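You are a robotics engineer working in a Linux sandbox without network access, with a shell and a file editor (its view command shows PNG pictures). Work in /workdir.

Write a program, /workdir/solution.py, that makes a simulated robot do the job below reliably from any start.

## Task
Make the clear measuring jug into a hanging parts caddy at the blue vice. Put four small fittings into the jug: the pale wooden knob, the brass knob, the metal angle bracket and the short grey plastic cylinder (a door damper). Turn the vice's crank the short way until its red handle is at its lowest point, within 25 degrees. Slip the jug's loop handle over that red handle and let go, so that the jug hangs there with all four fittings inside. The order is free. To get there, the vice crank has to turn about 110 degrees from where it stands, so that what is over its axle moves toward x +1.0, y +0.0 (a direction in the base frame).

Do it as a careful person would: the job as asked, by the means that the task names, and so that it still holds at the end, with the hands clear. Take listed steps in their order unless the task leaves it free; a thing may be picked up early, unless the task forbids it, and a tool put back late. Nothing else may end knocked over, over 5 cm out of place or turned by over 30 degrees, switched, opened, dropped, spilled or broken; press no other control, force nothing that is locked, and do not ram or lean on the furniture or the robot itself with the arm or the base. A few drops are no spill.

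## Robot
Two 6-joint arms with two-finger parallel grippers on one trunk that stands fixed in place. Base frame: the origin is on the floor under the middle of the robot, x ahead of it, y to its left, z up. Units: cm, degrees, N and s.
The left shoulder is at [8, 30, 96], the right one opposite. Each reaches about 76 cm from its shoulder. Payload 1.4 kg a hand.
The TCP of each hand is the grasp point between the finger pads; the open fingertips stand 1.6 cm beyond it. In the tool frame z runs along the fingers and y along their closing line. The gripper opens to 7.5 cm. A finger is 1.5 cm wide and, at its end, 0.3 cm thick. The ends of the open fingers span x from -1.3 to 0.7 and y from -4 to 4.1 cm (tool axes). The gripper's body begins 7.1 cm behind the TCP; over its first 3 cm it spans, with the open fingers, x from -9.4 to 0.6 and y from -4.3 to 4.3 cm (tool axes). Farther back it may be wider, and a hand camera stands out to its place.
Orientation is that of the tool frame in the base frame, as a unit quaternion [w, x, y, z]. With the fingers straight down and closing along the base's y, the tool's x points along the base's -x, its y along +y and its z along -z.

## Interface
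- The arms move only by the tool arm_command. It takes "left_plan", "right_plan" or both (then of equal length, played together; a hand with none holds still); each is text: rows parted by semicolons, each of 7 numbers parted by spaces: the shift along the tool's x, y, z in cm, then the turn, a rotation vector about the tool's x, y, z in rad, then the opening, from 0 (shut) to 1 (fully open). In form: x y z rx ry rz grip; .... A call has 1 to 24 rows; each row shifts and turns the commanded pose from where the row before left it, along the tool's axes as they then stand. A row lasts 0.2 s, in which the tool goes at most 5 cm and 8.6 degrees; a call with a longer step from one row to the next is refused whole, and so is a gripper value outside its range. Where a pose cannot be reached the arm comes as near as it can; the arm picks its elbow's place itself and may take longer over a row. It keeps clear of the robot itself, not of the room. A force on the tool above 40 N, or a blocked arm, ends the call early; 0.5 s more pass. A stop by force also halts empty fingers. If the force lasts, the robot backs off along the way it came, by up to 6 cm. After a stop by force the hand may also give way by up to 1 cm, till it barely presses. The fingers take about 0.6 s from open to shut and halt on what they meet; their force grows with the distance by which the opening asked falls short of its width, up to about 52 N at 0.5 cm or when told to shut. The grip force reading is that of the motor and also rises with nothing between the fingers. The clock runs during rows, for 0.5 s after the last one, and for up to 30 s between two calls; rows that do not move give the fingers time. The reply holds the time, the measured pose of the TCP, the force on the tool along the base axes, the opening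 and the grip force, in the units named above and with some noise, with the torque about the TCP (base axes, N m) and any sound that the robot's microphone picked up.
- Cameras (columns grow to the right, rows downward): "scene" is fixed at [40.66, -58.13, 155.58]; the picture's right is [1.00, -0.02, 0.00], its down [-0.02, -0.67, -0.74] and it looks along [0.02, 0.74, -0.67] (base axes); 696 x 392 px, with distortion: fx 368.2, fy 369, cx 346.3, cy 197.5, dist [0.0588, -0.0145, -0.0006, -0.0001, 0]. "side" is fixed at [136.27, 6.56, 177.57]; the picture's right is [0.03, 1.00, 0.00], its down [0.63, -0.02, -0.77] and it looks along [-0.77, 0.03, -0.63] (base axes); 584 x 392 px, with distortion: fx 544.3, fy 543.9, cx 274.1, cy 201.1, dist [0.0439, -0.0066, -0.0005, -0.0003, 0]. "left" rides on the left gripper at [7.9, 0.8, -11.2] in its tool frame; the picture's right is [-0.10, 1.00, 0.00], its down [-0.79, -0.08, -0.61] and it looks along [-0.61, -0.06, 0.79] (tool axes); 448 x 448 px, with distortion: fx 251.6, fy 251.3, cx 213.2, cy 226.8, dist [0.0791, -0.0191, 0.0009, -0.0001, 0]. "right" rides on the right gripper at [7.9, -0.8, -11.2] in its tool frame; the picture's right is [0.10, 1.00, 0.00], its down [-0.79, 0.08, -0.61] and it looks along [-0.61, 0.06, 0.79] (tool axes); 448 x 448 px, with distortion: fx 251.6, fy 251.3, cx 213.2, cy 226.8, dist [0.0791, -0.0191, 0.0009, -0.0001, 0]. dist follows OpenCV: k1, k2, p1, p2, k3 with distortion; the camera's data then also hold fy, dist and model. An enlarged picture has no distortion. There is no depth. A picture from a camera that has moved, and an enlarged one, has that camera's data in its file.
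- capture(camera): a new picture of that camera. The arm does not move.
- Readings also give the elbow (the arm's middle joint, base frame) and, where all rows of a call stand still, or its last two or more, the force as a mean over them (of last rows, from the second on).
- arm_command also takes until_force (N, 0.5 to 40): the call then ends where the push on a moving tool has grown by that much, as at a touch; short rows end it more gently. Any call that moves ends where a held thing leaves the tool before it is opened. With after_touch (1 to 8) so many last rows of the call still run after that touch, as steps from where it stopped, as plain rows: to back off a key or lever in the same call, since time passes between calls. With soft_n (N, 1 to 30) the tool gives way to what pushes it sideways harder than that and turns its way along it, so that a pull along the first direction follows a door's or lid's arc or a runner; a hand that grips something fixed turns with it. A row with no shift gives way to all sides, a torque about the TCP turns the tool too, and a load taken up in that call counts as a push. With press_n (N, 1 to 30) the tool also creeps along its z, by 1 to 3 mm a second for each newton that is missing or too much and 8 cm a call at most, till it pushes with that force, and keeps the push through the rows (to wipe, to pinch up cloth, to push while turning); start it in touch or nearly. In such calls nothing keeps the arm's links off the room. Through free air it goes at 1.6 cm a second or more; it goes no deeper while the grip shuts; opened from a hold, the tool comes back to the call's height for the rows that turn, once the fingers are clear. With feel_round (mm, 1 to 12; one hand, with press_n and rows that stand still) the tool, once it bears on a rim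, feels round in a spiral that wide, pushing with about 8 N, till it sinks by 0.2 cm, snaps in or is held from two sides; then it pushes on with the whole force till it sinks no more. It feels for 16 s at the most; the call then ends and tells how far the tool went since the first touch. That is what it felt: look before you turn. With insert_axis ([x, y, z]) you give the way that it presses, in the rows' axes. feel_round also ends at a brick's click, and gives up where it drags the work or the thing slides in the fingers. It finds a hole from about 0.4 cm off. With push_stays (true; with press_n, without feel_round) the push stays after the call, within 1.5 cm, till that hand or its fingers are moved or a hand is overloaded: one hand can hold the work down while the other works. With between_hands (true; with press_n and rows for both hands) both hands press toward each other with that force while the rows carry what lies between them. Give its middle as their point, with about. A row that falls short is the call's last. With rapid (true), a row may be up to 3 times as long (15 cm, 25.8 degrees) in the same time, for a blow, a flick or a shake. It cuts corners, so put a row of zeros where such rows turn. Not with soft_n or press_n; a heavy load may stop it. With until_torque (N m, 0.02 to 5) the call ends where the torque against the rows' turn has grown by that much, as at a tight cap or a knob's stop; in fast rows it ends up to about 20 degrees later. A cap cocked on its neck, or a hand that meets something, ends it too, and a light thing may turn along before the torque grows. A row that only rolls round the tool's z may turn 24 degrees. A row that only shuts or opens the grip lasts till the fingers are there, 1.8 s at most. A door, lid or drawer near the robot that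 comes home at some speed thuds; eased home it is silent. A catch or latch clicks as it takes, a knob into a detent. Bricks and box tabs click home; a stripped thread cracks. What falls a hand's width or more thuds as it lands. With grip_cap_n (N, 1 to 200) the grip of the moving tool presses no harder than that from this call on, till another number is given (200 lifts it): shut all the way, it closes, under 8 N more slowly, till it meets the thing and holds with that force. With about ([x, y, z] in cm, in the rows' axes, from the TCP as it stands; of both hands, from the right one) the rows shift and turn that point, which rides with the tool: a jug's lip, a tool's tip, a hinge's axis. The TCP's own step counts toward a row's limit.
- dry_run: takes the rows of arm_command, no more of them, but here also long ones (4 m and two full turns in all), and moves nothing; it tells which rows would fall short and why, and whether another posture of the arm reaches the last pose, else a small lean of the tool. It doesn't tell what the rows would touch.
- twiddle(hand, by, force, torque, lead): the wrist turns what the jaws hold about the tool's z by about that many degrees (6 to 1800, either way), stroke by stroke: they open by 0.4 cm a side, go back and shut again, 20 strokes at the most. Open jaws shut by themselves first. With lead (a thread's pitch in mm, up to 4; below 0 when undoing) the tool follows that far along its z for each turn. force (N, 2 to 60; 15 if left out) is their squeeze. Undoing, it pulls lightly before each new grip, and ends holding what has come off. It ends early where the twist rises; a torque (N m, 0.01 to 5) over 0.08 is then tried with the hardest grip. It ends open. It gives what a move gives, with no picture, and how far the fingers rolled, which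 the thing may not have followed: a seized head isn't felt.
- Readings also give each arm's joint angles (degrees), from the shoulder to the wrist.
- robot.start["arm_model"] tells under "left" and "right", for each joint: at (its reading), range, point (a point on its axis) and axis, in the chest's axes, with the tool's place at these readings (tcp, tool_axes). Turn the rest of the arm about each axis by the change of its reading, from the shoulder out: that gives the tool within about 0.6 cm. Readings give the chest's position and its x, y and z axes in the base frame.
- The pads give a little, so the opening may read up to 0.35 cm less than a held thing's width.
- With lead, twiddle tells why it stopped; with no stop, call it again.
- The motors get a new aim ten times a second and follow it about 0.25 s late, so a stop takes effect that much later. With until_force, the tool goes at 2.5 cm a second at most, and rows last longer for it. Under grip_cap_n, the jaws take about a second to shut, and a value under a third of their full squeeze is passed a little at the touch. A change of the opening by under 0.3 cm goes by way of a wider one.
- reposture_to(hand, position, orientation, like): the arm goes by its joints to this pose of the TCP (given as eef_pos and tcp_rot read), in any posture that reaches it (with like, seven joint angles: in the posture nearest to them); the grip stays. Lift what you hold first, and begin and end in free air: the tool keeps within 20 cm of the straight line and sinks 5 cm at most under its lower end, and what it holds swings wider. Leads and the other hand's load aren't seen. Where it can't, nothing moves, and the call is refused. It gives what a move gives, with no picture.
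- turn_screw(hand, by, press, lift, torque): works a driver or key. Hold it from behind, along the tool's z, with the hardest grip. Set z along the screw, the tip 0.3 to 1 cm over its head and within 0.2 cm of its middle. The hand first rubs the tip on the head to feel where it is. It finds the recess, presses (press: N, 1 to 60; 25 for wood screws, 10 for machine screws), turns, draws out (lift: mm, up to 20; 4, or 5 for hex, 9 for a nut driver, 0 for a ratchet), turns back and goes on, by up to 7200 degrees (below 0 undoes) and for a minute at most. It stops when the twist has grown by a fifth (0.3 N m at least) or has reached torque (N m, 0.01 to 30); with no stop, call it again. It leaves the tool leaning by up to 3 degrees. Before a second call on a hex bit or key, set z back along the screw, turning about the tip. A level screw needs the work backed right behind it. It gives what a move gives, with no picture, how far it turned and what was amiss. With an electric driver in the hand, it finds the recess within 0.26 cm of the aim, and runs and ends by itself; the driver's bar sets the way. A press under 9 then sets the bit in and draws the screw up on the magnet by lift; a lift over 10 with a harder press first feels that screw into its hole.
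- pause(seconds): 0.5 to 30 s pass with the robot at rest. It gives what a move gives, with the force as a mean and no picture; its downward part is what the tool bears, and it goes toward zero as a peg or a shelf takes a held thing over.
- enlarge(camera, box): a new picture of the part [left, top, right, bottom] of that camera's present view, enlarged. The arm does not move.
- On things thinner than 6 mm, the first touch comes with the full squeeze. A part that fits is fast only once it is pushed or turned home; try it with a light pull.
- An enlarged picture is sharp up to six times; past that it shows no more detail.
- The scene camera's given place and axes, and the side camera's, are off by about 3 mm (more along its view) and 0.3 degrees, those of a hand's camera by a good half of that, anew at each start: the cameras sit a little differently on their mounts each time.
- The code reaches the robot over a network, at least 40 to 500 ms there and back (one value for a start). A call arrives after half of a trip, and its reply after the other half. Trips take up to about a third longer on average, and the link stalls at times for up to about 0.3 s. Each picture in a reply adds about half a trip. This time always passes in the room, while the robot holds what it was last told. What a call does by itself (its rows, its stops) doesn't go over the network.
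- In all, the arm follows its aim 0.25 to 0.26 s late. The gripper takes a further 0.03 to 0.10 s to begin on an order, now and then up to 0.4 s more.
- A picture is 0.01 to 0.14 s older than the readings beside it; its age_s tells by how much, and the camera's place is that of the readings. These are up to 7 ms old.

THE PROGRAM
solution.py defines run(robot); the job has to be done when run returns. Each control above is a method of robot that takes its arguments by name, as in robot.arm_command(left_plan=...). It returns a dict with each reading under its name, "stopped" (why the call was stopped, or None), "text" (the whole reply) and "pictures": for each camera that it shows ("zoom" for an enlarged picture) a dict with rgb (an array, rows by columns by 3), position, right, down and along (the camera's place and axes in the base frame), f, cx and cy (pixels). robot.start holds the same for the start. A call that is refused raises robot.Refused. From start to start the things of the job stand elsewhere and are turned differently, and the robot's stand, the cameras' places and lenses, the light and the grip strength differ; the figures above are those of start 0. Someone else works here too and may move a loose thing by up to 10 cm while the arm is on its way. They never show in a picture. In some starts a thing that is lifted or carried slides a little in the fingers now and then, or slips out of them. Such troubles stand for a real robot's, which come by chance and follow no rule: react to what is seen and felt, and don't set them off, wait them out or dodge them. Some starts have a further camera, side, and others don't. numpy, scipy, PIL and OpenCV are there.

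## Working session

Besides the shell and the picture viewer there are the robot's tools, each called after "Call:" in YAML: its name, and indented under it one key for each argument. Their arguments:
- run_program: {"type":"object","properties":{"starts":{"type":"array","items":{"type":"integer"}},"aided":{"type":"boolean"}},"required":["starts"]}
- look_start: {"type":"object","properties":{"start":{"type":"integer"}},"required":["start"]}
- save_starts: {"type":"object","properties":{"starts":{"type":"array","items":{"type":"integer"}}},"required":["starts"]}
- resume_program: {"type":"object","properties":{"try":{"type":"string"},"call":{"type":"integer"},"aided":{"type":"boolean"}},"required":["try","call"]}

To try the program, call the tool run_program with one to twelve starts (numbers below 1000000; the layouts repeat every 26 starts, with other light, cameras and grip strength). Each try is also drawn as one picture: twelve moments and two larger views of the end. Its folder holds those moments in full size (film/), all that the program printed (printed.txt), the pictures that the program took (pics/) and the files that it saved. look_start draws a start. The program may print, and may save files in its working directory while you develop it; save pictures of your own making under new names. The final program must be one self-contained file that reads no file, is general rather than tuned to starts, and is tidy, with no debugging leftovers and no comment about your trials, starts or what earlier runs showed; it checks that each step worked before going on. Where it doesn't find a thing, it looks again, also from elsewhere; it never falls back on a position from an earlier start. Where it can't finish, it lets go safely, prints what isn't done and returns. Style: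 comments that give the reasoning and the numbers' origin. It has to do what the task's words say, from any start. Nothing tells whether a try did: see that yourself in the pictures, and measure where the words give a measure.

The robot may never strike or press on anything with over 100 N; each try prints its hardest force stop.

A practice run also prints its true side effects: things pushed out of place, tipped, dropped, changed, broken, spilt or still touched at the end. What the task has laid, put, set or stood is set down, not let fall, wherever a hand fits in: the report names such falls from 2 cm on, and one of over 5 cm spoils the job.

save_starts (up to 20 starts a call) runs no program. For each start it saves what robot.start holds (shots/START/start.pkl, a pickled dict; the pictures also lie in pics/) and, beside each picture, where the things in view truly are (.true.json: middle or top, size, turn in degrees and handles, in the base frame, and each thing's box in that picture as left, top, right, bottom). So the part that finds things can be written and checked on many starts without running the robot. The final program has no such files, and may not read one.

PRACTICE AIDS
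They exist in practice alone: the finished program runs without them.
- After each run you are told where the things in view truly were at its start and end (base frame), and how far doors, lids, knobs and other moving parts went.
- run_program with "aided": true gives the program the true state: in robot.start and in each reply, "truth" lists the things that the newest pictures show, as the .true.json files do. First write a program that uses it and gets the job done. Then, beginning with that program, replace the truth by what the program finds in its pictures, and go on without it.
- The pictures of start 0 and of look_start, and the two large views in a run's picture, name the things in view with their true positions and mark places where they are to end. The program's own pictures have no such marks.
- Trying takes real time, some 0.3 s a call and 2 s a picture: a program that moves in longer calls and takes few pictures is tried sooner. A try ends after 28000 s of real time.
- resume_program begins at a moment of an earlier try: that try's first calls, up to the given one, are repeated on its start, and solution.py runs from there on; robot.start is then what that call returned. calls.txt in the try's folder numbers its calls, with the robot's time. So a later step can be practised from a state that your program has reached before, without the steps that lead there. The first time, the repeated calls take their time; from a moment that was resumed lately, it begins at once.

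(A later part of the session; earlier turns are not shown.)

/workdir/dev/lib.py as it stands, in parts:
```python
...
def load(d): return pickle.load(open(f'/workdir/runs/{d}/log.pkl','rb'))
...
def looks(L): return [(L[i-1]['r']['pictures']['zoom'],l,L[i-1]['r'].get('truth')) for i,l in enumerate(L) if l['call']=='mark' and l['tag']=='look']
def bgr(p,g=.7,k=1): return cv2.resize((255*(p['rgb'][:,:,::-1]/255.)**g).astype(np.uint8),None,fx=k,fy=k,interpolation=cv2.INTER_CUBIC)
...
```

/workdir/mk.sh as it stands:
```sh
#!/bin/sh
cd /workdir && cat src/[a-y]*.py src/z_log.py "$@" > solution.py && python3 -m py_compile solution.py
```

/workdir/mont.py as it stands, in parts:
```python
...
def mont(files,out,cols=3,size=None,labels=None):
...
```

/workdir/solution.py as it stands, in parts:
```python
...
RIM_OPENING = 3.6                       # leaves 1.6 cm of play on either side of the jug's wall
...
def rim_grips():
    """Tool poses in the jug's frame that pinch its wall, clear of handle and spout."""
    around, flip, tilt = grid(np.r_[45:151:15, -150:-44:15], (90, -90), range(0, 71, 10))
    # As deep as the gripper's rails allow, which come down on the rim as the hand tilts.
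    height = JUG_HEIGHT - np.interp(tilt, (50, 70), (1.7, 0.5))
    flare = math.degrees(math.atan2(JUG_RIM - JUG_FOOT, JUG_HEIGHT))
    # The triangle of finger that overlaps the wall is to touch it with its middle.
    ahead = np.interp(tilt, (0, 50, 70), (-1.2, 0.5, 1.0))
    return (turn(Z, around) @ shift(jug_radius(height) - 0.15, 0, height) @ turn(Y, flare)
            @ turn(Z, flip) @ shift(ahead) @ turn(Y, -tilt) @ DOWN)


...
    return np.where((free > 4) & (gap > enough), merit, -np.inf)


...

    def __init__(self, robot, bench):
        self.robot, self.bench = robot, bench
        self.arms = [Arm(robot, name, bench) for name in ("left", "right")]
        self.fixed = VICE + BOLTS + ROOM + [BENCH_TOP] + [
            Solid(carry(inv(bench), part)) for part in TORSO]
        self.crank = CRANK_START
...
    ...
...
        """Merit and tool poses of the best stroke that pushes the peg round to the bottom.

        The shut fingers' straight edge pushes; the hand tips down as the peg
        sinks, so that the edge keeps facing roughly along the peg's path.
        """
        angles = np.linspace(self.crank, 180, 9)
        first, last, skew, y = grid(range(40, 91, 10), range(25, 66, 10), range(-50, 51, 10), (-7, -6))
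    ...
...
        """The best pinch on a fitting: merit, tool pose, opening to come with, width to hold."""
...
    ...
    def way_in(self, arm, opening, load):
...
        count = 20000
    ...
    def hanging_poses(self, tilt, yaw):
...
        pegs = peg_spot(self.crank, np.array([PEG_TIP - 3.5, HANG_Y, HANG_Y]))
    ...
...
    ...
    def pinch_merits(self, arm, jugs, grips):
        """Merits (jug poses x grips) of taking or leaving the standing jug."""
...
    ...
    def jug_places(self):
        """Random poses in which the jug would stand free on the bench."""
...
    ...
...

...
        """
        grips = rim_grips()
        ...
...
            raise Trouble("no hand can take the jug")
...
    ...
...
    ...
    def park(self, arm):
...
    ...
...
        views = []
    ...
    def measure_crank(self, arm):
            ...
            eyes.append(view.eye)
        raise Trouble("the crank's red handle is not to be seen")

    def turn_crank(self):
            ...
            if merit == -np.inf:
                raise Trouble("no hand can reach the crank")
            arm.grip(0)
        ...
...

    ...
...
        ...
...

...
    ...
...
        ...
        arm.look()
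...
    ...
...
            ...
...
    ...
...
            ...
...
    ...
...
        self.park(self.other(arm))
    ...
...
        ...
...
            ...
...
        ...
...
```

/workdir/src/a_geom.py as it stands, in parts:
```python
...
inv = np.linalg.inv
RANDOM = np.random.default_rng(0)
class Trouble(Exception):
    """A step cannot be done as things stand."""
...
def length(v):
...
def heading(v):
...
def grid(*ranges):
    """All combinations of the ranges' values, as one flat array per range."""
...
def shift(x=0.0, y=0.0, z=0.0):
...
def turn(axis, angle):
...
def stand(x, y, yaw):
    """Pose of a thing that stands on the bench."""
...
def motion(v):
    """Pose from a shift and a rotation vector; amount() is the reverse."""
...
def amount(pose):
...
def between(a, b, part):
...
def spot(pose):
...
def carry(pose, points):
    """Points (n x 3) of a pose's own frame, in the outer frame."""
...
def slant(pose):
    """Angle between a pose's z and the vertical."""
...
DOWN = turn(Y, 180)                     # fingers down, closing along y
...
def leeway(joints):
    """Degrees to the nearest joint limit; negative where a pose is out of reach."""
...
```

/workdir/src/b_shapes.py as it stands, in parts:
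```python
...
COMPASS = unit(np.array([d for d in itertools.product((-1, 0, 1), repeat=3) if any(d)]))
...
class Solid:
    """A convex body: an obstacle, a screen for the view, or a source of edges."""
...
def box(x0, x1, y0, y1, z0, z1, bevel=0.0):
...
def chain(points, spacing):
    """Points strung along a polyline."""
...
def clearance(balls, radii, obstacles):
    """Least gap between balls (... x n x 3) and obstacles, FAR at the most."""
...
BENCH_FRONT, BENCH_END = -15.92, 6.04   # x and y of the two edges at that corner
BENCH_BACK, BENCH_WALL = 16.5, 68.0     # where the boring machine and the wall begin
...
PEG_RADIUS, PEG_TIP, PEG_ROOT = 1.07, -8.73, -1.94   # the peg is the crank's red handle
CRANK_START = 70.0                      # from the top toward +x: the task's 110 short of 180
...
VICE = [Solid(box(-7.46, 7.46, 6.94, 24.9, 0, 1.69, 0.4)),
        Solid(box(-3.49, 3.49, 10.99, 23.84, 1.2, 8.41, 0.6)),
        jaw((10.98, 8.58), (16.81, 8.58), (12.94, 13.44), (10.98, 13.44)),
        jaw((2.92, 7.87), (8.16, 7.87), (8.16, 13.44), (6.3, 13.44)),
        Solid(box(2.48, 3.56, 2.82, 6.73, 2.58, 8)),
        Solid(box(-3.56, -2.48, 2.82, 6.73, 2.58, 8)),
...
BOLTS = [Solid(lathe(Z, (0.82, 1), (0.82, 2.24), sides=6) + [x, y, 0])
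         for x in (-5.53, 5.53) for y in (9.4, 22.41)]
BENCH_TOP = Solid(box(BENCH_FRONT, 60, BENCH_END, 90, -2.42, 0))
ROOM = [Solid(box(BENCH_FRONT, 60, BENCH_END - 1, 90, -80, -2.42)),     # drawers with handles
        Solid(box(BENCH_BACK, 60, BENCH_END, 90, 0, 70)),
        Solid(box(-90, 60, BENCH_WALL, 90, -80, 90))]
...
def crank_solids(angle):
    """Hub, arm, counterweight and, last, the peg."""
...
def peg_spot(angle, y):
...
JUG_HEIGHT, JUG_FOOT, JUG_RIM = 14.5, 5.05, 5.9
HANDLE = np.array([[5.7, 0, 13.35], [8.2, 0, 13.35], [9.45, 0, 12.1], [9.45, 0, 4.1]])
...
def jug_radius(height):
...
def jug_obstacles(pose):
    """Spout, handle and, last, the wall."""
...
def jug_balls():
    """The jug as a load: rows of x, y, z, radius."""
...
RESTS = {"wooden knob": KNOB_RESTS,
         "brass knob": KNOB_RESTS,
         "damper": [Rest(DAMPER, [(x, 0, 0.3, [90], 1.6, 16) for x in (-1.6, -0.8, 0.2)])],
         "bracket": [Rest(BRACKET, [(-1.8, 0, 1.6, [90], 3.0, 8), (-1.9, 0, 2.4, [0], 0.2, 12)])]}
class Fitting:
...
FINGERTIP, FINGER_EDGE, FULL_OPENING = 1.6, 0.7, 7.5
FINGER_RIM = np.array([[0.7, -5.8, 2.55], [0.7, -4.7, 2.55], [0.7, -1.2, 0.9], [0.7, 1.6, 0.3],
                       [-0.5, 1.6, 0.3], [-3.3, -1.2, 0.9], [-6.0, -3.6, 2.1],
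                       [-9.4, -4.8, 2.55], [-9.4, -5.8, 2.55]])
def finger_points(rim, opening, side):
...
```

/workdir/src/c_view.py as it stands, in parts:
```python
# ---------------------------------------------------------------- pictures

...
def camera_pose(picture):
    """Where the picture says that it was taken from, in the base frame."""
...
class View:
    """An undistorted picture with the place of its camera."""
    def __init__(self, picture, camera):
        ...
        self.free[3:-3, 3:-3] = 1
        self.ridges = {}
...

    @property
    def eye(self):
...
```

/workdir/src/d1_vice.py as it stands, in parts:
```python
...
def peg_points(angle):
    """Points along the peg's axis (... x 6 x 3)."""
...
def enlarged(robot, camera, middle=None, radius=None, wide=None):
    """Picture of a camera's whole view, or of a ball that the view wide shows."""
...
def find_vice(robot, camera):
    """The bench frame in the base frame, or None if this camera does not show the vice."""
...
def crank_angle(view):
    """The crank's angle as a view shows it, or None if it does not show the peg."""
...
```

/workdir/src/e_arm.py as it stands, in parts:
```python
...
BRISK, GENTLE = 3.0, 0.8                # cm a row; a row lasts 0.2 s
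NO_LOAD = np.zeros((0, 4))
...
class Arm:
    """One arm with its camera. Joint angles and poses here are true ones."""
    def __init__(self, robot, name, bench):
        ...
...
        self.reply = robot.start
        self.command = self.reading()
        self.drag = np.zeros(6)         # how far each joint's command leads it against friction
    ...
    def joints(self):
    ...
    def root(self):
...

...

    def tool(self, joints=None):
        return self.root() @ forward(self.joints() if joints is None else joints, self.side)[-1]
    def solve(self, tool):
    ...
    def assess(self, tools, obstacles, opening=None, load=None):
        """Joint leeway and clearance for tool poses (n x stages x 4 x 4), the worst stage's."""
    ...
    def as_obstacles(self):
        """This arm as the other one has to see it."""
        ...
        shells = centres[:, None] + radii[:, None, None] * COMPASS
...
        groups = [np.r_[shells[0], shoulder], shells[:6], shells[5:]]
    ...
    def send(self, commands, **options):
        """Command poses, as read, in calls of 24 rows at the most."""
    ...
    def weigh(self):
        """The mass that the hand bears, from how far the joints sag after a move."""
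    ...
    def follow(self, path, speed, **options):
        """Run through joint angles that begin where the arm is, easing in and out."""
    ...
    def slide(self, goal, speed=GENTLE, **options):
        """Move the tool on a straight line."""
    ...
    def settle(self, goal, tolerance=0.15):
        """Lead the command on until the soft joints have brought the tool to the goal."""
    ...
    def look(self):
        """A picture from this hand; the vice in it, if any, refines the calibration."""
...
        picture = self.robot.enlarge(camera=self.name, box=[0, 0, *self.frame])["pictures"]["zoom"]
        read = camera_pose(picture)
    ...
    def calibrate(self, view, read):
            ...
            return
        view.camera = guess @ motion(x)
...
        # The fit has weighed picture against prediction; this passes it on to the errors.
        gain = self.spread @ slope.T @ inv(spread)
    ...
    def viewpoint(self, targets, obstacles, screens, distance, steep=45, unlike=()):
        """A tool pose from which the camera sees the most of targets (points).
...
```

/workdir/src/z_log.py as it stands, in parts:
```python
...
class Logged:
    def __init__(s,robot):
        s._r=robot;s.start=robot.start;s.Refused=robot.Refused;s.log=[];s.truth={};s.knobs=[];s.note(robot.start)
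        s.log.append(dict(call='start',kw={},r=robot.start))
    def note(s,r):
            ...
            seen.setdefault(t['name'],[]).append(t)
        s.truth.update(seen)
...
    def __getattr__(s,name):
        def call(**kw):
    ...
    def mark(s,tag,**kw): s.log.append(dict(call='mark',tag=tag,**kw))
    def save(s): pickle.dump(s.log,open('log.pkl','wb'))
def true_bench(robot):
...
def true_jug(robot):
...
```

```bash
cd /workdir && cat > dev/ed.py <<'E'
def sub(f,a,b,n=1):
    f='/workdir/'+f;s=open(f).read();assert s.count(a)>=1,(f,a);open(f,'w').write(s.replace(a,b) if n==0 else s.replace(a,b,n))
def cut(f,a,b,new):
    f='/workdir/'+f;s=open(f).read();i=s.index(a);j=s.index(b,i) if b else len(s);open(f,'w').write(s[:i]+new+s[j:])
E
cat > src/f_job.py <<'E'
# ---------------------------------------------------------------- planning

TORSO = [box(-14, 14, -40, 40, 78, 91), box(-10, 5, -7, 7, 0, 170)]      # in the base frame
HOVER = 5.5                             # height over a grip from which the hand looks again
RIM_OPENING = 3.6                       # leaves 1.6 cm of play on either side of the jug's wall
# The peg's centre in the jug's frame: midway between wall and handle while it
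# slides in, and in the handle's corner once the jug hangs.
PEG_SLOT, PEG_SEAT = np.array([7.35, 0, 10.3]), np.array([7.95, 0, 11.75])
HANG_Y = -5.0                           # where along the peg the handle is to rest
HANG_TILT = 50.0                        # at this the filled jug's weight is under the peg


def rim_grips():
    """Tool poses in the jug's frame that pinch its wall, clear of handle and spout."""
    around, flip, tilt = grid(np.r_[45:151:15, -150:-44:15], (90, -90), range(0, 71, 10))
    # As deep as the gripper's rails allow, which come down on the rim as the hand tilts.
    height = JUG_HEIGHT - np.interp(tilt, (50, 70), (1.7, 0.5))
    flare = math.degrees(math.atan2(JUG_RIM - JUG_FOOT, JUG_HEIGHT))
    # The triangle of finger that overlaps the wall is to touch it with its middle.
    ahead = np.interp(tilt, (0, 50, 70), (-1.2, 0.5, 1.0))
    return (turn(Z, around) @ shift(jug_radius(height) - 0.15, 0, height) @ turn(Y, flare)
            @ turn(Z, flip) @ shift(ahead) @ turn(Y, -tilt) @ DOWN)


def comfort(free, gap, enough):
    """0 for poses with ample joint leeway and clearance, down to -inf for unusable ones."""
    merit = np.minimum(free, 15) / 15 + np.minimum(gap, 2.5 * enough) / (2.5 * enough) - 2
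    return np.where((free > 4) & (gap > enough), merit, -np.inf)


class Workplace:
    """What is known to stand where, and the plans that follow from it."""

    def __init__(self, robot, bench):
        self.robot, self.bench = robot, bench
        self.arms = [Arm(robot, name, bench) for name in ("left", "right")]
        self.fixed = VICE + BOLTS + ROOM + [BENCH_TOP] + [
            Solid(carry(inv(bench), part)) for part in TORSO]
        self.crank = CRANK_START
        self.jug = None                 # its pose, once found
        self.fittings = {}              # those found on the bench, by name

    def other(self, arm):
        return self.arms[1 - self.arms.index(arm)]

    def obstacles(self, arm, crank=True, jug=True, but=None):
        found = self.fixed + self.other(arm).as_obstacles()
        if crank:
            found += crank_solids(self.crank)
        if jug and self.jug is not None:
            found += jug_obstacles(self.jug)
        elif jug:
            # Until the jug is found it may stand anywhere beyond the vice.
            found.append(Solid(box(BENCH_FRONT - 2, BENCH_BACK, 25, BENCH_WALL, 0, JUG_HEIGHT)))
        return found + [solid for name, fitting in self.fittings.items() if name != but
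                        for solid in fitting.solids]

    def crank_stroke(self, arm):
        """Merit and tool poses of the best stroke that pushes the peg round to the bottom.

        The shut fingers' straight edge pushes; the hand tips down as the peg
        sinks, so that the edge keeps facing roughly along the peg's path.
        """
        angles = np.linspace(self.crank, 180, 9)
        first, last, skew, y = grid(range(40, 91, 10), range(25, 66, 10), range(-50, 51, 10), (-7, -6))
        tilt = np.linspace(first, last, len(angles), axis=1)
        tools = (shift(*np.moveaxis(peg_spot(angles, y[:, None]), -1, 0)) @ turn(Y, -tilt) @ DOWN
                 @ turn(X, skew[:, None]) @ shift(-FINGER_EDGE - PEG_RADIUS, 0, 0.6))
        merit = comfort(*arm.assess(tools[:, :1] @ shift(-2, 0, -2), self.obstacles(arm), 0), 0.7)
        rest = self.obstacles(arm, crank=False)
        for k, angle in enumerate(angles):
            stage = arm.assess(tools[:, k:k + 1], rest + crank_solids(angle)[:-1], 0)
            merit = np.minimum(merit, comfort(*stage, 0.7))
        merit -= np.abs(180 - angles - tilt).max(1) / 40 + np.abs(skew) / 100
        return merit.max(), tools[merit.argmax()]

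    def fitting_grip(self, arm, fitting):
        """The best pinch on a fitting: merit, tool pose, opening to come with, width to hold."""
        # The fingertips may go nearer to the bench than to anything else.
        obstacles = [o for o in self.obstacles(arm, but=fitting.name) if o is not BENCH_TOP]
        obstacles.append(Solid(BENCH_TOP.points - [0, 0, 0.8]))
        best = (-np.inf, None, None, None)
        for x, y, height, closing, width, most_lean in fitting.rest.grips:
            closing, flip, tilt, lean = grid(closing, (90, -90), range(-20, 46, 5),
                                             np.linspace(-most_lean, most_lean, 5))
            aims = turn(Z, closing + flip) @ turn(X, lean) @ turn(Y, -tilt) @ DOWN
            pad = spot(aims @ shift(-0.2, 0, FINGERTIP - 0.7))
            tips = np.concatenate([finger_points(FINGER_RIM[3:5], width, s) for s in (1, -1)])
            lowest = carry(aims, tips)[..., Z].min(1)
            tools = fitting.pose @ shift(x - pad[:, X], y - pad[:, Y], height - lowest) @ aims
            stages = shift(z=np.array([0, 3, HOVER])) @ tools[:, None]
            for play in (2.0, 1.3):
                merit = comfort(*arm.assess(stages, obstacles, width + play, NO_LOAD), 0.45)
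                # A thin plate in the fingers does not show in the opening, so it ranks lower.
                merit -= np.abs(lean) / 25 + np.abs(tilt - 15) / 60 + (2 - play) + 0.4 * (width < 1)
                if merit.max() > best[0]:
                    best = merit.max(), tools[merit.argmax()], width + play, width
        return best

    def way_in(self, arm, opening, load):
        """Tool poses over the jug and as deep in it as the hand goes, or None if out of reach."""
        count = 20000
        x, y = RANDOM.normal(0, 1.8, (2, count))
        z, tilt, swing, roll, slope = RANDOM.uniform(
            (9, 0, -35, -100, 0), (15, 75, 35, 100, 0.7), (count, 5)).T
        middle = spot(self.jug)
        outward = turn(Z, heading(middle - arm.shoulder()) + swing)
        deep = shift(middle[X] + x, middle[Y] + y, z) @ outward @ turn(Y, -tilt) @ DOWN @ turn(Z, roll)
        out = (outward @ turn(Y, -slope * tilt))[:, :3, Z]
        out *= ((JUG_HEIGHT + HOVER - z) / out[:, Z])[:, None]
        steps = out[:, None] * np.linspace(1, 0, 6)[:, None]
        stages = shift(*np.moveaxis(steps, -1, 0)) @ deep[:, None]
        inside = length(carry(inv(self.jug) @ deep, load[:, :3])[..., :2]).max(1) < JUG_FOOT - 0.8
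        usable = np.nonzero(inside & (leeway(arm.solve(stages[:, ::5])).min(1) > 5))[0]
        usable = usable[np.argsort(z[usable])]
        obstacles = self.obstacles(arm)
        for first in range(0, len(usable), 500):
            some = usable[first:first + 500]
            some = some[arm.assess(stages[some, -1:], obstacles, opening, load)[1] > 0.9]
            merit = comfort(*arm.assess(stages[some], obstacles, opening, load), 0.9) - z[some] / 2
            if np.isfinite(merit).any():
                return stages[some[merit.argmax()], ::5]
        return None

    def hanging_poses(self, tilt, yaw):
        """Jug poses (... x 3): beside the peg's tip, slid on, and seated."""
        pegs = peg_spot(self.crank, np.array([PEG_TIP - 3.5, HANG_Y, HANG_Y]))
        return (shift(*pegs.T) @ turn(Z, yaw[..., None]) @ turn(Y, -tilt[..., None])
                @ shift(*-np.array([PEG_SLOT, PEG_SLOT, PEG_SEAT]).T))

    def ways_to_hang(self, arm, grips):
        """For each grip the merit and the jug poses of the best way to hang the jug with it."""
        tilt, yaw = grid(np.arange(HANG_TILT - 25, HANG_TILT + 1, 5), (-8, 0, 8))
        poses = self.hanging_poses(tilt, yaw)
        # A fourth stage is the open hand drawn out along the jug's axis.
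        tools = np.concatenate([poses, poses[:, -1:] @ shift(z=5)], 1) @ grips[:, None, None]
        free, gap = arm.assess(tools.reshape(-1, 4, 4, 4), self.obstacles(arm, jug=False),
                               RIM_OPENING, NO_LOAD)
        merit = comfort(free, gap, 1.0).reshape(len(grips), -1)
        merit -= (HANG_TILT - tilt) / 20 + np.abs(yaw) / 25
        return merit.max(1), poses[merit.argmax(1)]

    def pinch_merits(self, arm, jugs, grips):
        """Merits (jug poses x grips) of taking or leaving the standing jug."""
        tools = shift(z=np.array([0, HOVER])) @ (jugs[:, None] @ grips)[:, :, None]
        free, gap = arm.assess(tools.reshape(-1, 2, 4, 4), self.obstacles(arm, jug=False),
                               RIM_OPENING, NO_LOAD)
        # A hand tilted by over 50 degrees has less of the wall between its fingers.
        return comfort(free, gap, 1.2).reshape(len(jugs), -1) - (130 - slant(grips)).clip(0) / 25

    def jug_places(self):
        """Random poses in which the jug would stand free on the bench."""
        x, y, yaw = RANDOM.uniform((BENCH_FRONT + 6.5, 30, 0), (8, 58, 360), (2000, 3)).T
        places, balls = stand(x, y, yaw), jug_balls()
        others = VICE + ROOM[1:] + [s for fitting in self.fittings.values() for s in fitting.solids]
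        return places[clearance(carry(places, balls[:, :3]), balls[:, 3], others) > 1.5][:500]

    def plan_jug(self, hang=True):
        """What to do next with the jug: arm, grip, and a place to stand it or None to hang it.

        Where the handle points the wrong way for any grip that could also hang
        the jug, it is first stood elsewhere. Each such move counts against a plan.
        """
        grips = rim_grips()
        hanging = np.array([self.ways_to_hang(arm, grips)[0] for arm in self.arms])
        take = np.array([self.pinch_merits(arm, self.jug[None], grips)[0] for arm in self.arms])
        direct = take + hanging if hang else np.full(take.shape, -np.inf)
        total, places = direct, self.jug_places()
        if direct.max() < -1.2 and len(places):
            leave = np.array([self.pinch_merits(arm, places, grips) for arm in self.arms])
            reach = np.min([length(spot(places) - arm.shoulder()) for arm in self.arms], axis=0)
            onward = hanging
            for _ in range(3):
                worth = (leave + onward[:, None]).max((0, 2)) - 1.0 - (reach - 45).clip(0) / 15
                by_place = leave + worth[:, None]
                onward = np.maximum(hanging, by_place.max(1))
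            total = np.maximum(direct, take + by_place.max(1))
        if not np.isfinite(total.max()):
            raise Trouble("no hand can take the jug")
        a, g = np.unravel_index(total.argmax(), total.shape)
        place = None if total[a, g] == direct[a, g] else places[by_place[a, :, g].argmax()]
        return self.arms[a], grips[g], place


E
cat > src/g_steps.py <<'E'
# ---------------------------------------------------------------- the job

JUG_MASS, FITTINGS_MASS = 0.13, 0.15    # kg, as the joints' sag shows them
VICE_MARKS = np.concatenate([s.points[s.points[:, Z] > s.high[Z] - 0.1][:4] for s in VICE[:4]])


def patch(x0, x1, y0, y1, heights=(1.0,)):
    return np.stack(grid(np.linspace(x0, x1, 4), np.linspace(y0, y1, 5), heights), 1)


def apart(a, b):
    """Distance and angle between two poses."""
    step = amount(inv(a) @ b)
    return length(step[:3]), length(step[3:])


class Job(Workplace):
    def __init__(self, robot, bench):
        super().__init__(robot, bench)
        self.filled = set()
        self.hung = False

    # ------------------------------------------------------------ getting about

    def travel(self, arm, goal, speed=BRISK):
        """Go to a pose, over rather than past the jug, since someone may shift that."""
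        ends = spot(np.array([arm.tool(), goal]))

        def high(tools):
            tcp = spot(tools)
            floor = (ends[:, Z] - 1.5 + cdist(tcp[:, :2], ends[:, :2])).min(1)
            near = length(tcp[:, :2] - spot(self.jug)[:2]) < 18
            return ~near | (tcp[:, Z] > floor.clip(None, JUG_HEIGHT + 3))

        arm.travel(goal, self.obstacles(arm), speed, None if self.jug is None else high)

    def park(self, arm):
        """Draw a hand back to its own side, out of the other's way."""
        goal = (inv(self.bench) @ shift(6, 30 * arm.side, 105) @ turn(Z, 30 * arm.side)
                @ shift(28) @ turn(Y, -25) @ DOWN)
        if apart(arm.tool(), goal)[0] > 4:
            self.travel(arm, goal)

    def view_of(self, arm, targets, distance, steep=45, unlike=()):
        self.travel(arm, arm.viewpoint(targets, self.obstacles(arm), VICE, distance, steep, unlike))
        return arm.look()

    def fixed_views(self, middle, radius):
        """Enlarged views of a place from the cameras that stand in the room."""
        views = []
        for name in ("scene", "side"):
            if name in self.robot.start["pictures"]:
                picture = self.robot.start["pictures"][name]
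                camera = inv(self.bench) @ camera_pose(picture)
                picture = enlarged(self.robot, name, middle, radius, View(picture, camera))
                views.append(View(picture, camera))
        return views

    # ------------------------------------------------------------ the crank

    def measure_crank(self, arm):
        targets = np.r_[np.repeat(peg_points(self.crank), 3, 0), VICE_MARKS]
        eyes = []
        for _ in range(3):
            view = self.view_of(arm, targets, 28, 20, eyes)
            angle = crank_angle(view)
            if angle is not None and view.calibrated:
                self.crank = angle
                return
            eyes.append(view.eye)
        raise Trouble("the crank's red handle is not to be seen")

    def turn_crank(self):
        arm = max(self.arms, key=lambda arm: self.crank_stroke(arm)[0])
        self.park(self.other(arm))
        self.measure_crank(arm)
        for _ in range(3):
            if self.crank > 170:
                break
            merit, stroke = self.crank_stroke(arm)
            if merit == -np.inf:
                raise Trouble("no hand can reach the crank")
            arm.grip(0)
            self.travel(arm, stroke[0] @ shift(-2, 0, -2))
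            arm.slide(stroke[0] @ shift(-0.8))
            arm.follow(np.r_[[arm.joints()], arm.solve(stroke)], GENTLE)
            arm.settle(stroke[-1], 0.4)
            arm.slide(stroke[-1] @ shift(-1.5, 0, -3.5))
            self.crank = 180
            self.measure_crank(arm)
        if abs(self.crank - 180) > 20:
            raise Trouble("the crank did not come to its lowest point")

    # ------------------------------------------------------------ finding things

    def survey(self, arm):
        """Look over the bench until the jug and the fittings not yet in it are found."""
        wanted = [name for name in RESTS if name not in self.filled]
        zones = [(np.r_[patch(-15, -9, 8, 32), VICE_MARKS[::2]], 30),
                 (np.r_[patch(-12, 8, 27, 54, (0, JUG_HEIGHT)), VICE_MARKS[::2]], 42),
                 (patch(-15, 12, 24, 44), 32)]
        views = []
        for targets, distance in zones * 3:
            views.append(self.view_of(arm, targets, distance, 40, [view.eye for view in views[-3:]]))
            if len(views) > 1:
                jug = locate_jug(views[-4:])
                self.jug = self.jug if jug is None else jug
                self.fittings = locate_fittings(views[-4:], wanted, self.jug)
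                if jug is not None and len(self.fittings) == len(wanted):
                    return
        if self.jug is None:
            raise Trouble("the jug is not to be seen")

    def jug_in_place(self, arm):
        """Look whether the jug stands as believed, and correct the belief."""
        believed, seen = self.jug, locate_jug([arm.look()], self.jug)
        if seen is None:
            self.jug = None
            self.survey(arm)
            return False
        self.jug = seen
        return apart(believed, seen)[0] < 1.0 and apart(believed, seen)[1] < 12

    # ------------------------------------------------------------ filling

    def fetch(self, arm, name):
        """Pick a fitting up; returns the width held, or None if it is not in the hand."""
        believed = self.fittings[name]
        _, tool, opening, width = self.fitting_grip(arm, believed)
        arm.opening = opening
        self.travel(arm, shift(z=HOVER) @ tool)
        fitting = relocate_fitting(arm.look(), believed)
        if fitting is None:
            self.survey(arm)
            return None
        self.fittings[name] = fitting
        if apart(believed.pose, fitting.pose)[0] > 0.6 or apart(believed.pose, fitting.pose)[1] > 8:
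            return None
        tool = fitting.pose @ inv(believed.pose) @ tool
        for height in (2.0, 0):
            arm.slide(shift(z=height) @ tool)
            arm.settle(shift(z=height) @ tool)
        arm.grip(0)
        middle = carry(inv(arm.tool()), fitting.points)
        arm.load = np.c_[middle[ConvexHull(middle).vertices][::3], np.zeros(len(ConvexHull(middle).vertices[::3]))]
        arm.slide(shift(z=HOVER) @ tool, 1.2)
        del self.fittings[name]
        self.robot.mark('fetched', name=name, width=width)
        arm.look()
        print(name, 'width', width, 'reads', arm.width(), 'mass %.3f' % arm.weigh())
        if arm.width() < width - 0.7:
            arm.load = NO_LOAD
            self.survey(arm)
            return None
        return width

    def put_in(self, arm, name, width):
        opening = width + 1.0
        for _ in range(4):
            way, believed = self.way_in(arm, opening, arm.load), self.jug
            if way is None:
                raise Trouble("the jug is out of reach")
            self.travel(arm, way[0], 2.0)
            if self.jug_in_place(arm):
                break
        above, deep = shift(*(spot(self.jug) - spot(believed))) @ way
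        arm.settle(above, 0.3)
        arm.slide(between(above, deep, 0.7))
        arm.settle(between(above, deep, 0.7), 0.3)
        arm.slide(deep)
        print(name, 'in at', spot(arm.tool()), arm.width())
        held = arm.width() > width - 0.7
        arm.grip(opening)
        arm.load = NO_LOAD
        arm.slide(above, 1.2)
        self.robot.mark('dropped', name=name)
        arm.look()
        if held:
            self.filled.add(name)
        else:
            self.survey(arm)

    def fill(self):
        arm = min(self.arms, key=lambda arm: length(arm.shoulder() - [0, 40, 0]))
        self.park(self.other(arm))
        self.survey(arm)
        for _ in range(24):
            if not self.fittings:
                break
            way = self.way_in(arm, 2.5, np.array([[0, 0, 2.2, 1.7]]))
            if way is None or spot(way[1])[Z] > JUG_HEIGHT - 0.7:
                self.move_jug(hang=False)
                continue
            merits = {name: self.fitting_grip(arm, f)[0] for name, f in self.fittings.items()}
            name = max(merits, key=merits.get)
            if merits[name] == -np.inf:
                raise Trouble("no grip fits " + " or ".join(merits))
            width = self.fetch(arm, name)
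            if width is not None:
                self.put_in(arm, name, width)

    # ------------------------------------------------------------ the jug

    def move_jug(self, hang=True):
        arm, grip, place = self.plan_jug(hang)
        print('jug plan', arm.name, heading(spot(grip)), 180 - slant(grip), None if place is None else spot(place))
        self.park(self.other(arm))
        if not arm.calibrated:
            self.view_of(arm, VICE_MARKS, 30)
        arm.opening = RIM_OPENING
        self.travel(arm, shift(z=HOVER) @ self.jug @ grip)
        if not self.jug_in_place(arm):
            return
        tool = self.jug @ grip
        for height in (3.5, 0):
            arm.slide(shift(z=height) @ tool)
            arm.settle(shift(z=height) @ tool, 0.2)
        arm.grip(0)
        self.robot.mark('pinched', grip=grip)
        arm.look()
        balls = jug_balls()
        arm.load = np.c_[carry(inv(grip), balls[:, :3]), balls[:, 3]]
        arm.mass_centre = spot(inv(grip) @ shift(z=5))
        arm.mass = JUG_MASS + FITTINGS_MASS * len(self.filled) / len(RESTS)
        arm.slide(shift(z=2.5) @ tool)
        print('lifted', arm.width(), 'mass %.3f' % arm.weigh(), amount(inv(arm.tool()) @ shift(z=2.5) @ tool))
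        arm.look()
        if place is None:
            self.hang(arm, grip)
        else:
            self.stand_jug(arm, grip, place)

    def carry_jug(self, arm, grip, pose):
        most = max(slant(pose), slant(arm.tool() @ inv(grip))) + 10
        arm.travel(pose @ grip, self.obstacles(arm, jug=False), 2.0,
                   lambda tools: slant(tools @ inv(grip)) < most)
        print('carried', arm.width(), 'mass %.3f' % arm.weigh(), amount(inv(arm.tool()) @ pose @ grip))

    def let_go(self, arm, jug, grip):
        arm.grip(1.2)
        arm.grip(RIM_OPENING)
        arm.load, self.jug = NO_LOAD, jug
        arm.slide(jug @ shift(z=HOVER) @ grip)

    def stand_jug(self, arm, grip, place):
        self.carry_jug(arm, grip, shift(z=2.5) @ place)
        arm.settle(shift(z=2.5) @ place @ grip, 0.3)
        arm.slide(shift(z=0.5) @ place @ grip)
        arm.mass = 0
        arm.slide(shift(z=-0.3) @ place @ grip, 0.4)
        print('stood', 'mass %.3f' % arm.weigh(), amount(inv(arm.tool()) @ place @ grip))
        self.let_go(arm, place, grip)
        self.jug_in_place(arm)

    def hang(self, arm, grip):
        entry, on, seat = self.ways_to_hang(arm, grip[None])[1][0]
        print('tilt', slant(entry))
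        self.carry_jug(arm, grip, entry)
        arm.mass = arm.weigh()
        arm.settle(entry @ grip, 0.3)
        watcher = self.other(arm)
        self.jug = entry
        targets = np.r_[carry(entry, jug_balls()[::3, :3]), carry(entry, chain(HANDLE, 1)), VICE_MARKS[::2]]
        eyes = []
        for k in range(2):
            self.robot.mark('watch')
            view = self.view_of(watcher, targets, 32, 10, eyes)
            eyes.append(view.eye)
        self.robot.mark('own')
        views = [view, arm.look()] + self.fixed_views(spot(entry @ shift(3, 0, 8)), 14)
        seen = held_jug(views, arm.tool() @ inv(grip))
        print('in hand off by', amount(inv(arm.tool() @ inv(grip)) @ seen))
        grip = inv(seen) @ arm.tool()
        for pose in (entry, between(entry, on, 0.3), between(entry, on, 0.65), on):
            arm.slide(pose @ grip, 0.6)
            print(' slide miss', amount(inv(pose) @ arm.tool() @ inv(grip)), 'mass %.3f' % arm.weigh())
            arm.settle(pose @ grip, 0.2)
        watcher.look()
        arm.slide(seat @ grip, 0.4)
        print(' seat miss', amount(inv(seat) @ arm.tool() @ inv(grip)), 'mass %.3f' % arm.weigh())
        arm.mass = 0
        arm.slide(shift(z=-0.5) @ seat @ grip, 0.3)
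        print(' rest miss', amount(inv(seat) @ arm.tool() @ inv(grip)), 'mass %.3f' % arm.weigh())
        watcher.look()
        self.let_go(arm, arm.tool() @ inv(grip), grip)
        self.robot.pause(seconds=2)
        self.robot.mark('hung')
        watcher.look()
        arm.look()
        self.hung = True

    def work(self):
        self.turn_crank()
        self.fill()
        for _ in range(8):
            if not self.hung:
                self.move_jug()
        for arm in self.arms:
            self.park(arm)


E
python3 - <<'E'
exec(open('/workdir/dev/ed.py').read())
f='src/e_arm.py'
sub(f,"    def tool(self, joints=None):","    def shoulder(self):\n        return spot(self.root() @ shift(6, 30 * self.side, 96))\n\n    def tool(self, joints=None):")
sub(f,"shoulder = carry(self.root(), [8, 30 * self.side, 96] + 5 * COMPASS)","shoulder = self.shoulder() + 6 * COMPASS")
sub(f,"        self.reply = robot.start\n","        self.calibrated = False\n        self.reply = robot.start\n")
sub(f,"        view.camera = guess @ motion(x)\n","        view.camera = guess @ motion(x)\n        view.calibrated = self.calibrated = True\n")
sub(f,'''        picture = self.robot.enlarge(camera=self.name''','''        self.send([self.command])       # lets the arm come to rest, and renews the readings
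        picture = self.robot.enlarge(camera=self.name''')
sub('src/c_view.py',"        self.ridges = {}\n","        self.ridges = {}\n        self.calibrated = False\n")
E
cat > dev/aid.py <<'E'
def true_fits(robot):
    out={};kn=['wooden knob','brass knob'];B=inv(true_bench(robot))
    for n,ts in (('knob',robot.knobs),('damper',robot.truth.get('door damper',[])),('bracket',robot.truth.get('angle bracket',[]))):
        for t in ts:
            name=kn.pop(0) if n=='knob' else n
            out[name]=Fitting(name,RESTS[name][0],B@shift(*t['centre'][:2],86)@turn(Z,t['yaw']))
            if t['tilt']>10 and name not in JOB.filled: print('TILTED',t)
    return out
def true_jug6(robot):
    j=robot.truth['measuring jug'][0];c=np.array(j['centre']);h=np.array(j['handles'][0])-c
    R=turn(Z,heading(h))@turn(Y,-(math.degrees(math.asin(h[2]/length(h)))-5.3))
    return inv(true_bench(robot))@shift(*c)@R@shift(-1.5,0,-7.25)
def locate_jug(views,near=None):
    R.mark('locate_jug',n=len(views),near=near,true=true_jug(R));J=true_jug(R)
    return J if near is None or apart(J,near)[0]<2 else None
def locate_fittings(views,wanted,jug):
    R.mark('locate_fittings',n=len(views),wanted=wanted);return {n:f for n,f in true_fits(R).items() if n in wanted}
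def relocate_fitting(view,f):
    g=true_fits(R)[f.name];R.mark('relocate',name=f.name,pose=f.pose,true=g.pose)
    return g if apart(g.pose,f.pose)[0]<2 else None
def held_jug(views,guess):
    R.mark('held_jug',guess=guess,true=true_jug6(R),cams=[v.camera for v in views]);return true_jug6(R)
def run(robot):
    global R,JOB,VERBOSE
    VERBOSE=False
    R=robot=Logged(robot);t0=time.time()
    try:
        bench=find_vice(robot,'scene');print('bench err',amount(inv(true_bench(robot))@bench));robot.mark('bench',bench=bench)
        JOB=Job(robot,bench);JOB.work()
    except Trouble as e: print('TROUBLE',e)
    finally:
        robot.save();print('qual',' '.join('%d'%(100*l['quality']) for l in robot.log if l['call']=='mark' and l['tag']=='look'),'real s',round(time.time()-t0))
E
python3 - <<'E'
exec(open('/workdir/dev/ed.py').read())
sub('src/z_log.py',"        s.truth.update(seen)\n","""        s.truth.update(seen)
        k=seen.get('door knob',[])
        if len(k)==2: s.knobs=k
        elif len(k)==1 and s.knobs: s.knobs[int(np.argmin([length(np.array(o['centre'])-k[0]['centre']) for o in s.knobs]))]=k[0]
""")
sub('src/z_log.py',"s.truth={};","s.truth={};s.knobs=[];")
E
./mk.sh dev/aid.py
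```

```text
(no output)
```

Call:
run_program:
  starts: [0,6]
  aided: true

```text
start 0: the program ran to its end; ended at 362 s after 192 calls; force stops 0; side effects: none; picture: runs/009_start0/film.png
truly, at the start (base frame, cm): door knob middle [43.5, 0.8, 87.3], turned -16.0 degrees; measuring jug middle [55.4, 37.0, 93.2], turned -50.0 degrees; angle bracket middle [45.1, 9.2, 88.0], turned -166.0 degrees; door damper middle [43.9, 14.6, 86.7], turned -180.0 degrees; door knob middle [42.7, 18.6, 87.3], turned 93.0 degrees; vice crank middle [57.4, -10.1, 91.7], turned to 70.0 degrees (shut -900.0, open 1350.0); vice jaw middle [56.0, -1.1, 95.4], slid to 0.16 (shut -2.0, open 3.0)
truly, at the end (base frame, cm): door knob middle [58.4, -11.1, 72.1], turned 95.0 degrees; measuring jug middle [55.4, -11.6, 77.4], turned -10.0 degrees; angle bracket middle [55.9, -11.3, 71.9], turned 81.0 degrees; door damper middle [57.5, -11.2, 70.3], turned -99.0 degrees; door knob middle [58.0, -14.2, 71.8], turned 139.0 degrees; vice crank middle [56.0, -10.1, 89.7], turned to 179.2 degrees (shut -900.0, open 1350.0)
truly, parts that move: vice crank turns from -900 (shut) to 1350 (open) degrees: 70 at the start, 70 to 179.2 on the way, 179.2 at the end; vice jaw slides from -20 (shut) to 30 (open) mm: 1.6 at the start, 1.6 to 4 on the way, 4 at the end; handle drawer slides from 0 (shut) to 400 (open) mm: 0 at the start, 0 to 0 on the way, 0 at the end; borer switch slides from 0 (shut) to 14 (open) mm: 0 at the start, 0 to 0 on the way, 0 at the end
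bench err [ 0.19  0.23 -0.29  0.    0.   -0.06]
brass knob width 1.3 reads 1.25 mass 0.052
brass knob in at [-1.31 46.58 11.02] 1.25
wooden knob width 1.3 reads 1.25 mass -0.045
wooden knob in at [-1.44 45.15 11.11] 1.29
damper width 1.6 reads 1.48 mass 0.005
damper in at [-1.75 45.64 11.96] 1.48
bracket width 3.0 reads 2.89 mass -0.051
bracket in at [-0.58 45.6  11.86] 2.89
jug plan left -88.37799710917842 40.1168789035047 None
lifted 0.55 mass 0.270 [-0.55  0.03 -0.37 -0.32 -0.43  0.66]
tilt 50.0
carried 0.55 mass 0.217 [ 0.29  0.06  0.18 -0.13  0.16 -0.18]
in hand off by [ 0.04  0.43 -0.39  0.22 -0.97 -0.21]
 slide miss [-0.41  0.33 -0.23  0.41 -0.07 -0.5 ] mass 0.067
 slide miss [-1.03  0.42 -0.34  0.63  0.75 -1.14] mass 0.215
 slide miss [-0.71  0.18 -0.2   0.31  0.44 -0.88] mass 0.194
 slide miss [-0.76  0.27 -0.18  0.52  0.5  -0.76] mass 0.209
 seat miss [-0.28  0.14  0.03  0.09  0.17 -0.49] mass 0.178
 rest miss [-0.3  -0.03 -0.25 -0.04 -0.22  0.2 ] mass -0.038
qual 77 74 84 92 82 80 85 85 78 77 -100 -100 78 75 -100 -100 74 84 79 78 74 -100 -100 85 83 79 80 66 -100 60 70 68 77 real s 734

start 6: the program ran to its end; ended at 223 s after 129 calls; force stops 0; side effects: none; picture: runs/009_start6/film.png
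truly, at the start (base frame, cm): door knob middle [41.5, 35.9, 87.3], turned 57.0 degrees; measuring jug middle [52.9, 65.9, 93.2], turned -139.0 degrees; angle bracket middle [39.0, 46.4, 88.0], turned 90.0 degrees; door damper middle [40.1, 51.9, 86.7], turned 178.0 degrees; door knob middle [38.5, 56.4, 87.3], turned 90.0 degrees; vice crank middle [52.4, 24.9, 91.7], turned to 70.0 degrees (shut -900.0, open 1350.0); vice jaw middle [51.0, 33.9, 95.4], slid to 0.16 (shut -2.0, open 3.0)
truly, at the end (base frame, cm): door knob middle [47.3, 57.9, 87.8], turned -126.0 degrees; measuring jug middle [45.8, 59.4, 93.2], turned -124.0 degrees; angle bracket middle [48.9, 61.3, 88.4], turned -125.0 degrees; door damper middle [40.1, 51.9, 86.7], turned 178.0 degrees; door knob middle [44.2, 58.4, 88.1], turned 164.0 degrees; vice crank middle [50.9, 24.9, 89.7], turned to 183.8 degrees (shut -900.0, open 1350.0); vice jaw middle [51.0, 34.2, 95.4], slid to 0.41 (shut -2.0, open 3.0); borer switch middle [84.3, 74.3, 93.5], slid to 0.0 (shut 0.0, open 1.4)
truly, parts that move: vice crank turns from -900 (shut) to 1350 (open) degrees: 70 at the start, 70 to 183.8 on the way, 183.8 at the end; vice jaw slides from -20 (shut) to 30 (open) mm: 1.6 at the start, 1.6 to 4.1 on the way, 4.1 at the end; handle drawer slides from 0 (shut) to 400 (open) mm: 0 at the start, 0 to 0 on the way, 0 at the end; borer switch slides from 0 (shut) to 14 (open) mm: 0 at the start, 0 to 0 on the way, 0 at the end
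bench err [ 0.07  0.45 -0.01  0.    0.   -0.34]
jug plan left 65.05694150063772 50.082343407728615 [-3.98 32.55  0.  ]
lifted 0.74 mass 0.113 [-0.38  0.12 -0.25 -0.15 -0.44  0.1 ]
carried 0.74 mass 0.172 [-0.47  0.07 -0.13 -0.12 -0.78  0.09]
stood mass 0.036 [-0.24 -0.08 -0.04  0.02 -0.14  0.1 ]
bracket width 3.0 reads 2.88 mass 0.153
bracket in at [-5.74 32.6  13.78] 2.88
wooden knob width 1.3 reads 1.27 mass -0.038
wooden knob in at [-3.15 33.49 11.13] 1.27
brass knob width 1.3 reads 1.27 mass 0.004
brass knob in at [-4.05 32.84 11.85] 1.27
TROUBLE no grip fits damper
qual 85 76 85 86 -100 -100 -100 -100 80 76 -100 -100 78 70 -100 -100 77 74 73 75 real s 434
```

View /workdir/runs/009_start0/film.png

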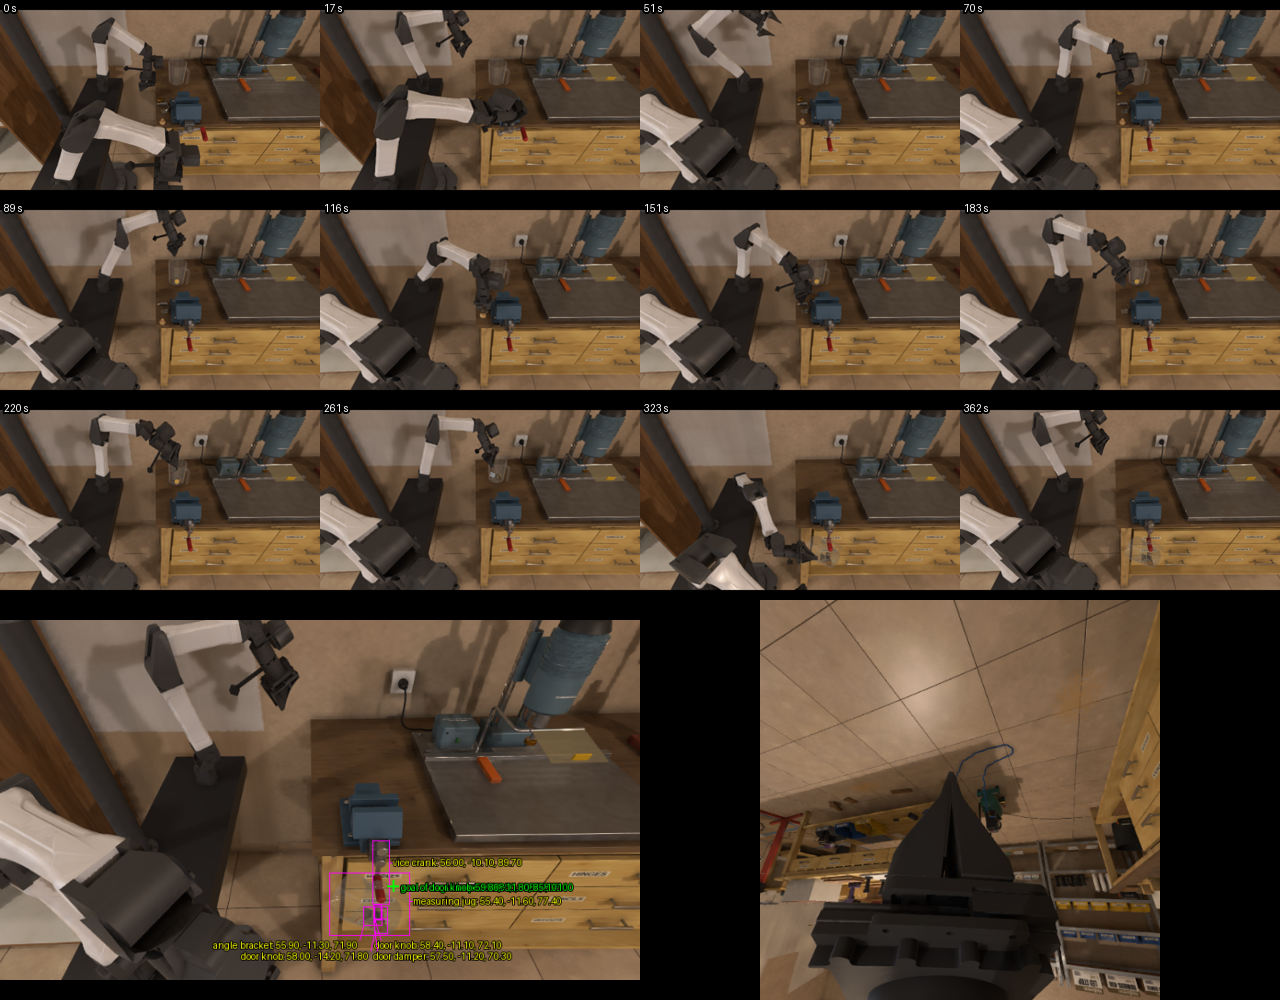

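```bash
cd /workdir; ls -l --time-style=+%T runs/009_start0/pics/*.png | awk '{print $6}' | tr '\n' ' '; python3 - <<'E'
exec(open('/workdir/dev/lib.py').read())
L=load('009_start0');t=0;gap=0
for l in L:
    if l['call']=='arm_command':
        n=len(next(v for k,v in l['kw'].items() if k.endswith('plan')).split(';'));gap+=l['r']['t']-t-n*.2-.5;t=l['r']['t']
print(t,gap,sum(l['call']=='enlarge' for l in L))
lk=looks(L);print(len(lk))
ims=[bgr(p) for p,m,t in lk]
mont([ims[i] for i in (2,3,4,6,7,10,12,16,20,22,25,26,27,28,29,30,31,32)],'/workdir/v/a.png',6,320)
E
```

```text
00:00:00 00:00:00 00:00:00 00:00:00 00:00:00 00:00:00 00:00:00 00:00:00 00:00:00 00:00:00 00:00:00 00:00:00 00:00:00 00:00:00 00:00:00 00:00:00 00:00:00 00:00:00 00:00:00 00:00:00 00:00:00 00:00:00 00:00:00 00:00:00 00:00:00 00:00:00 00:00:00 00:00:00 00:00:00 00:00:00 00:00:00 00:00:00 00:00:00 00:00:00 00:00:00 00:00:00 00:00:00 00:00:00 00:00:00 00:00:00 00:00:00 361.9 93.09999999999997 37
33
```

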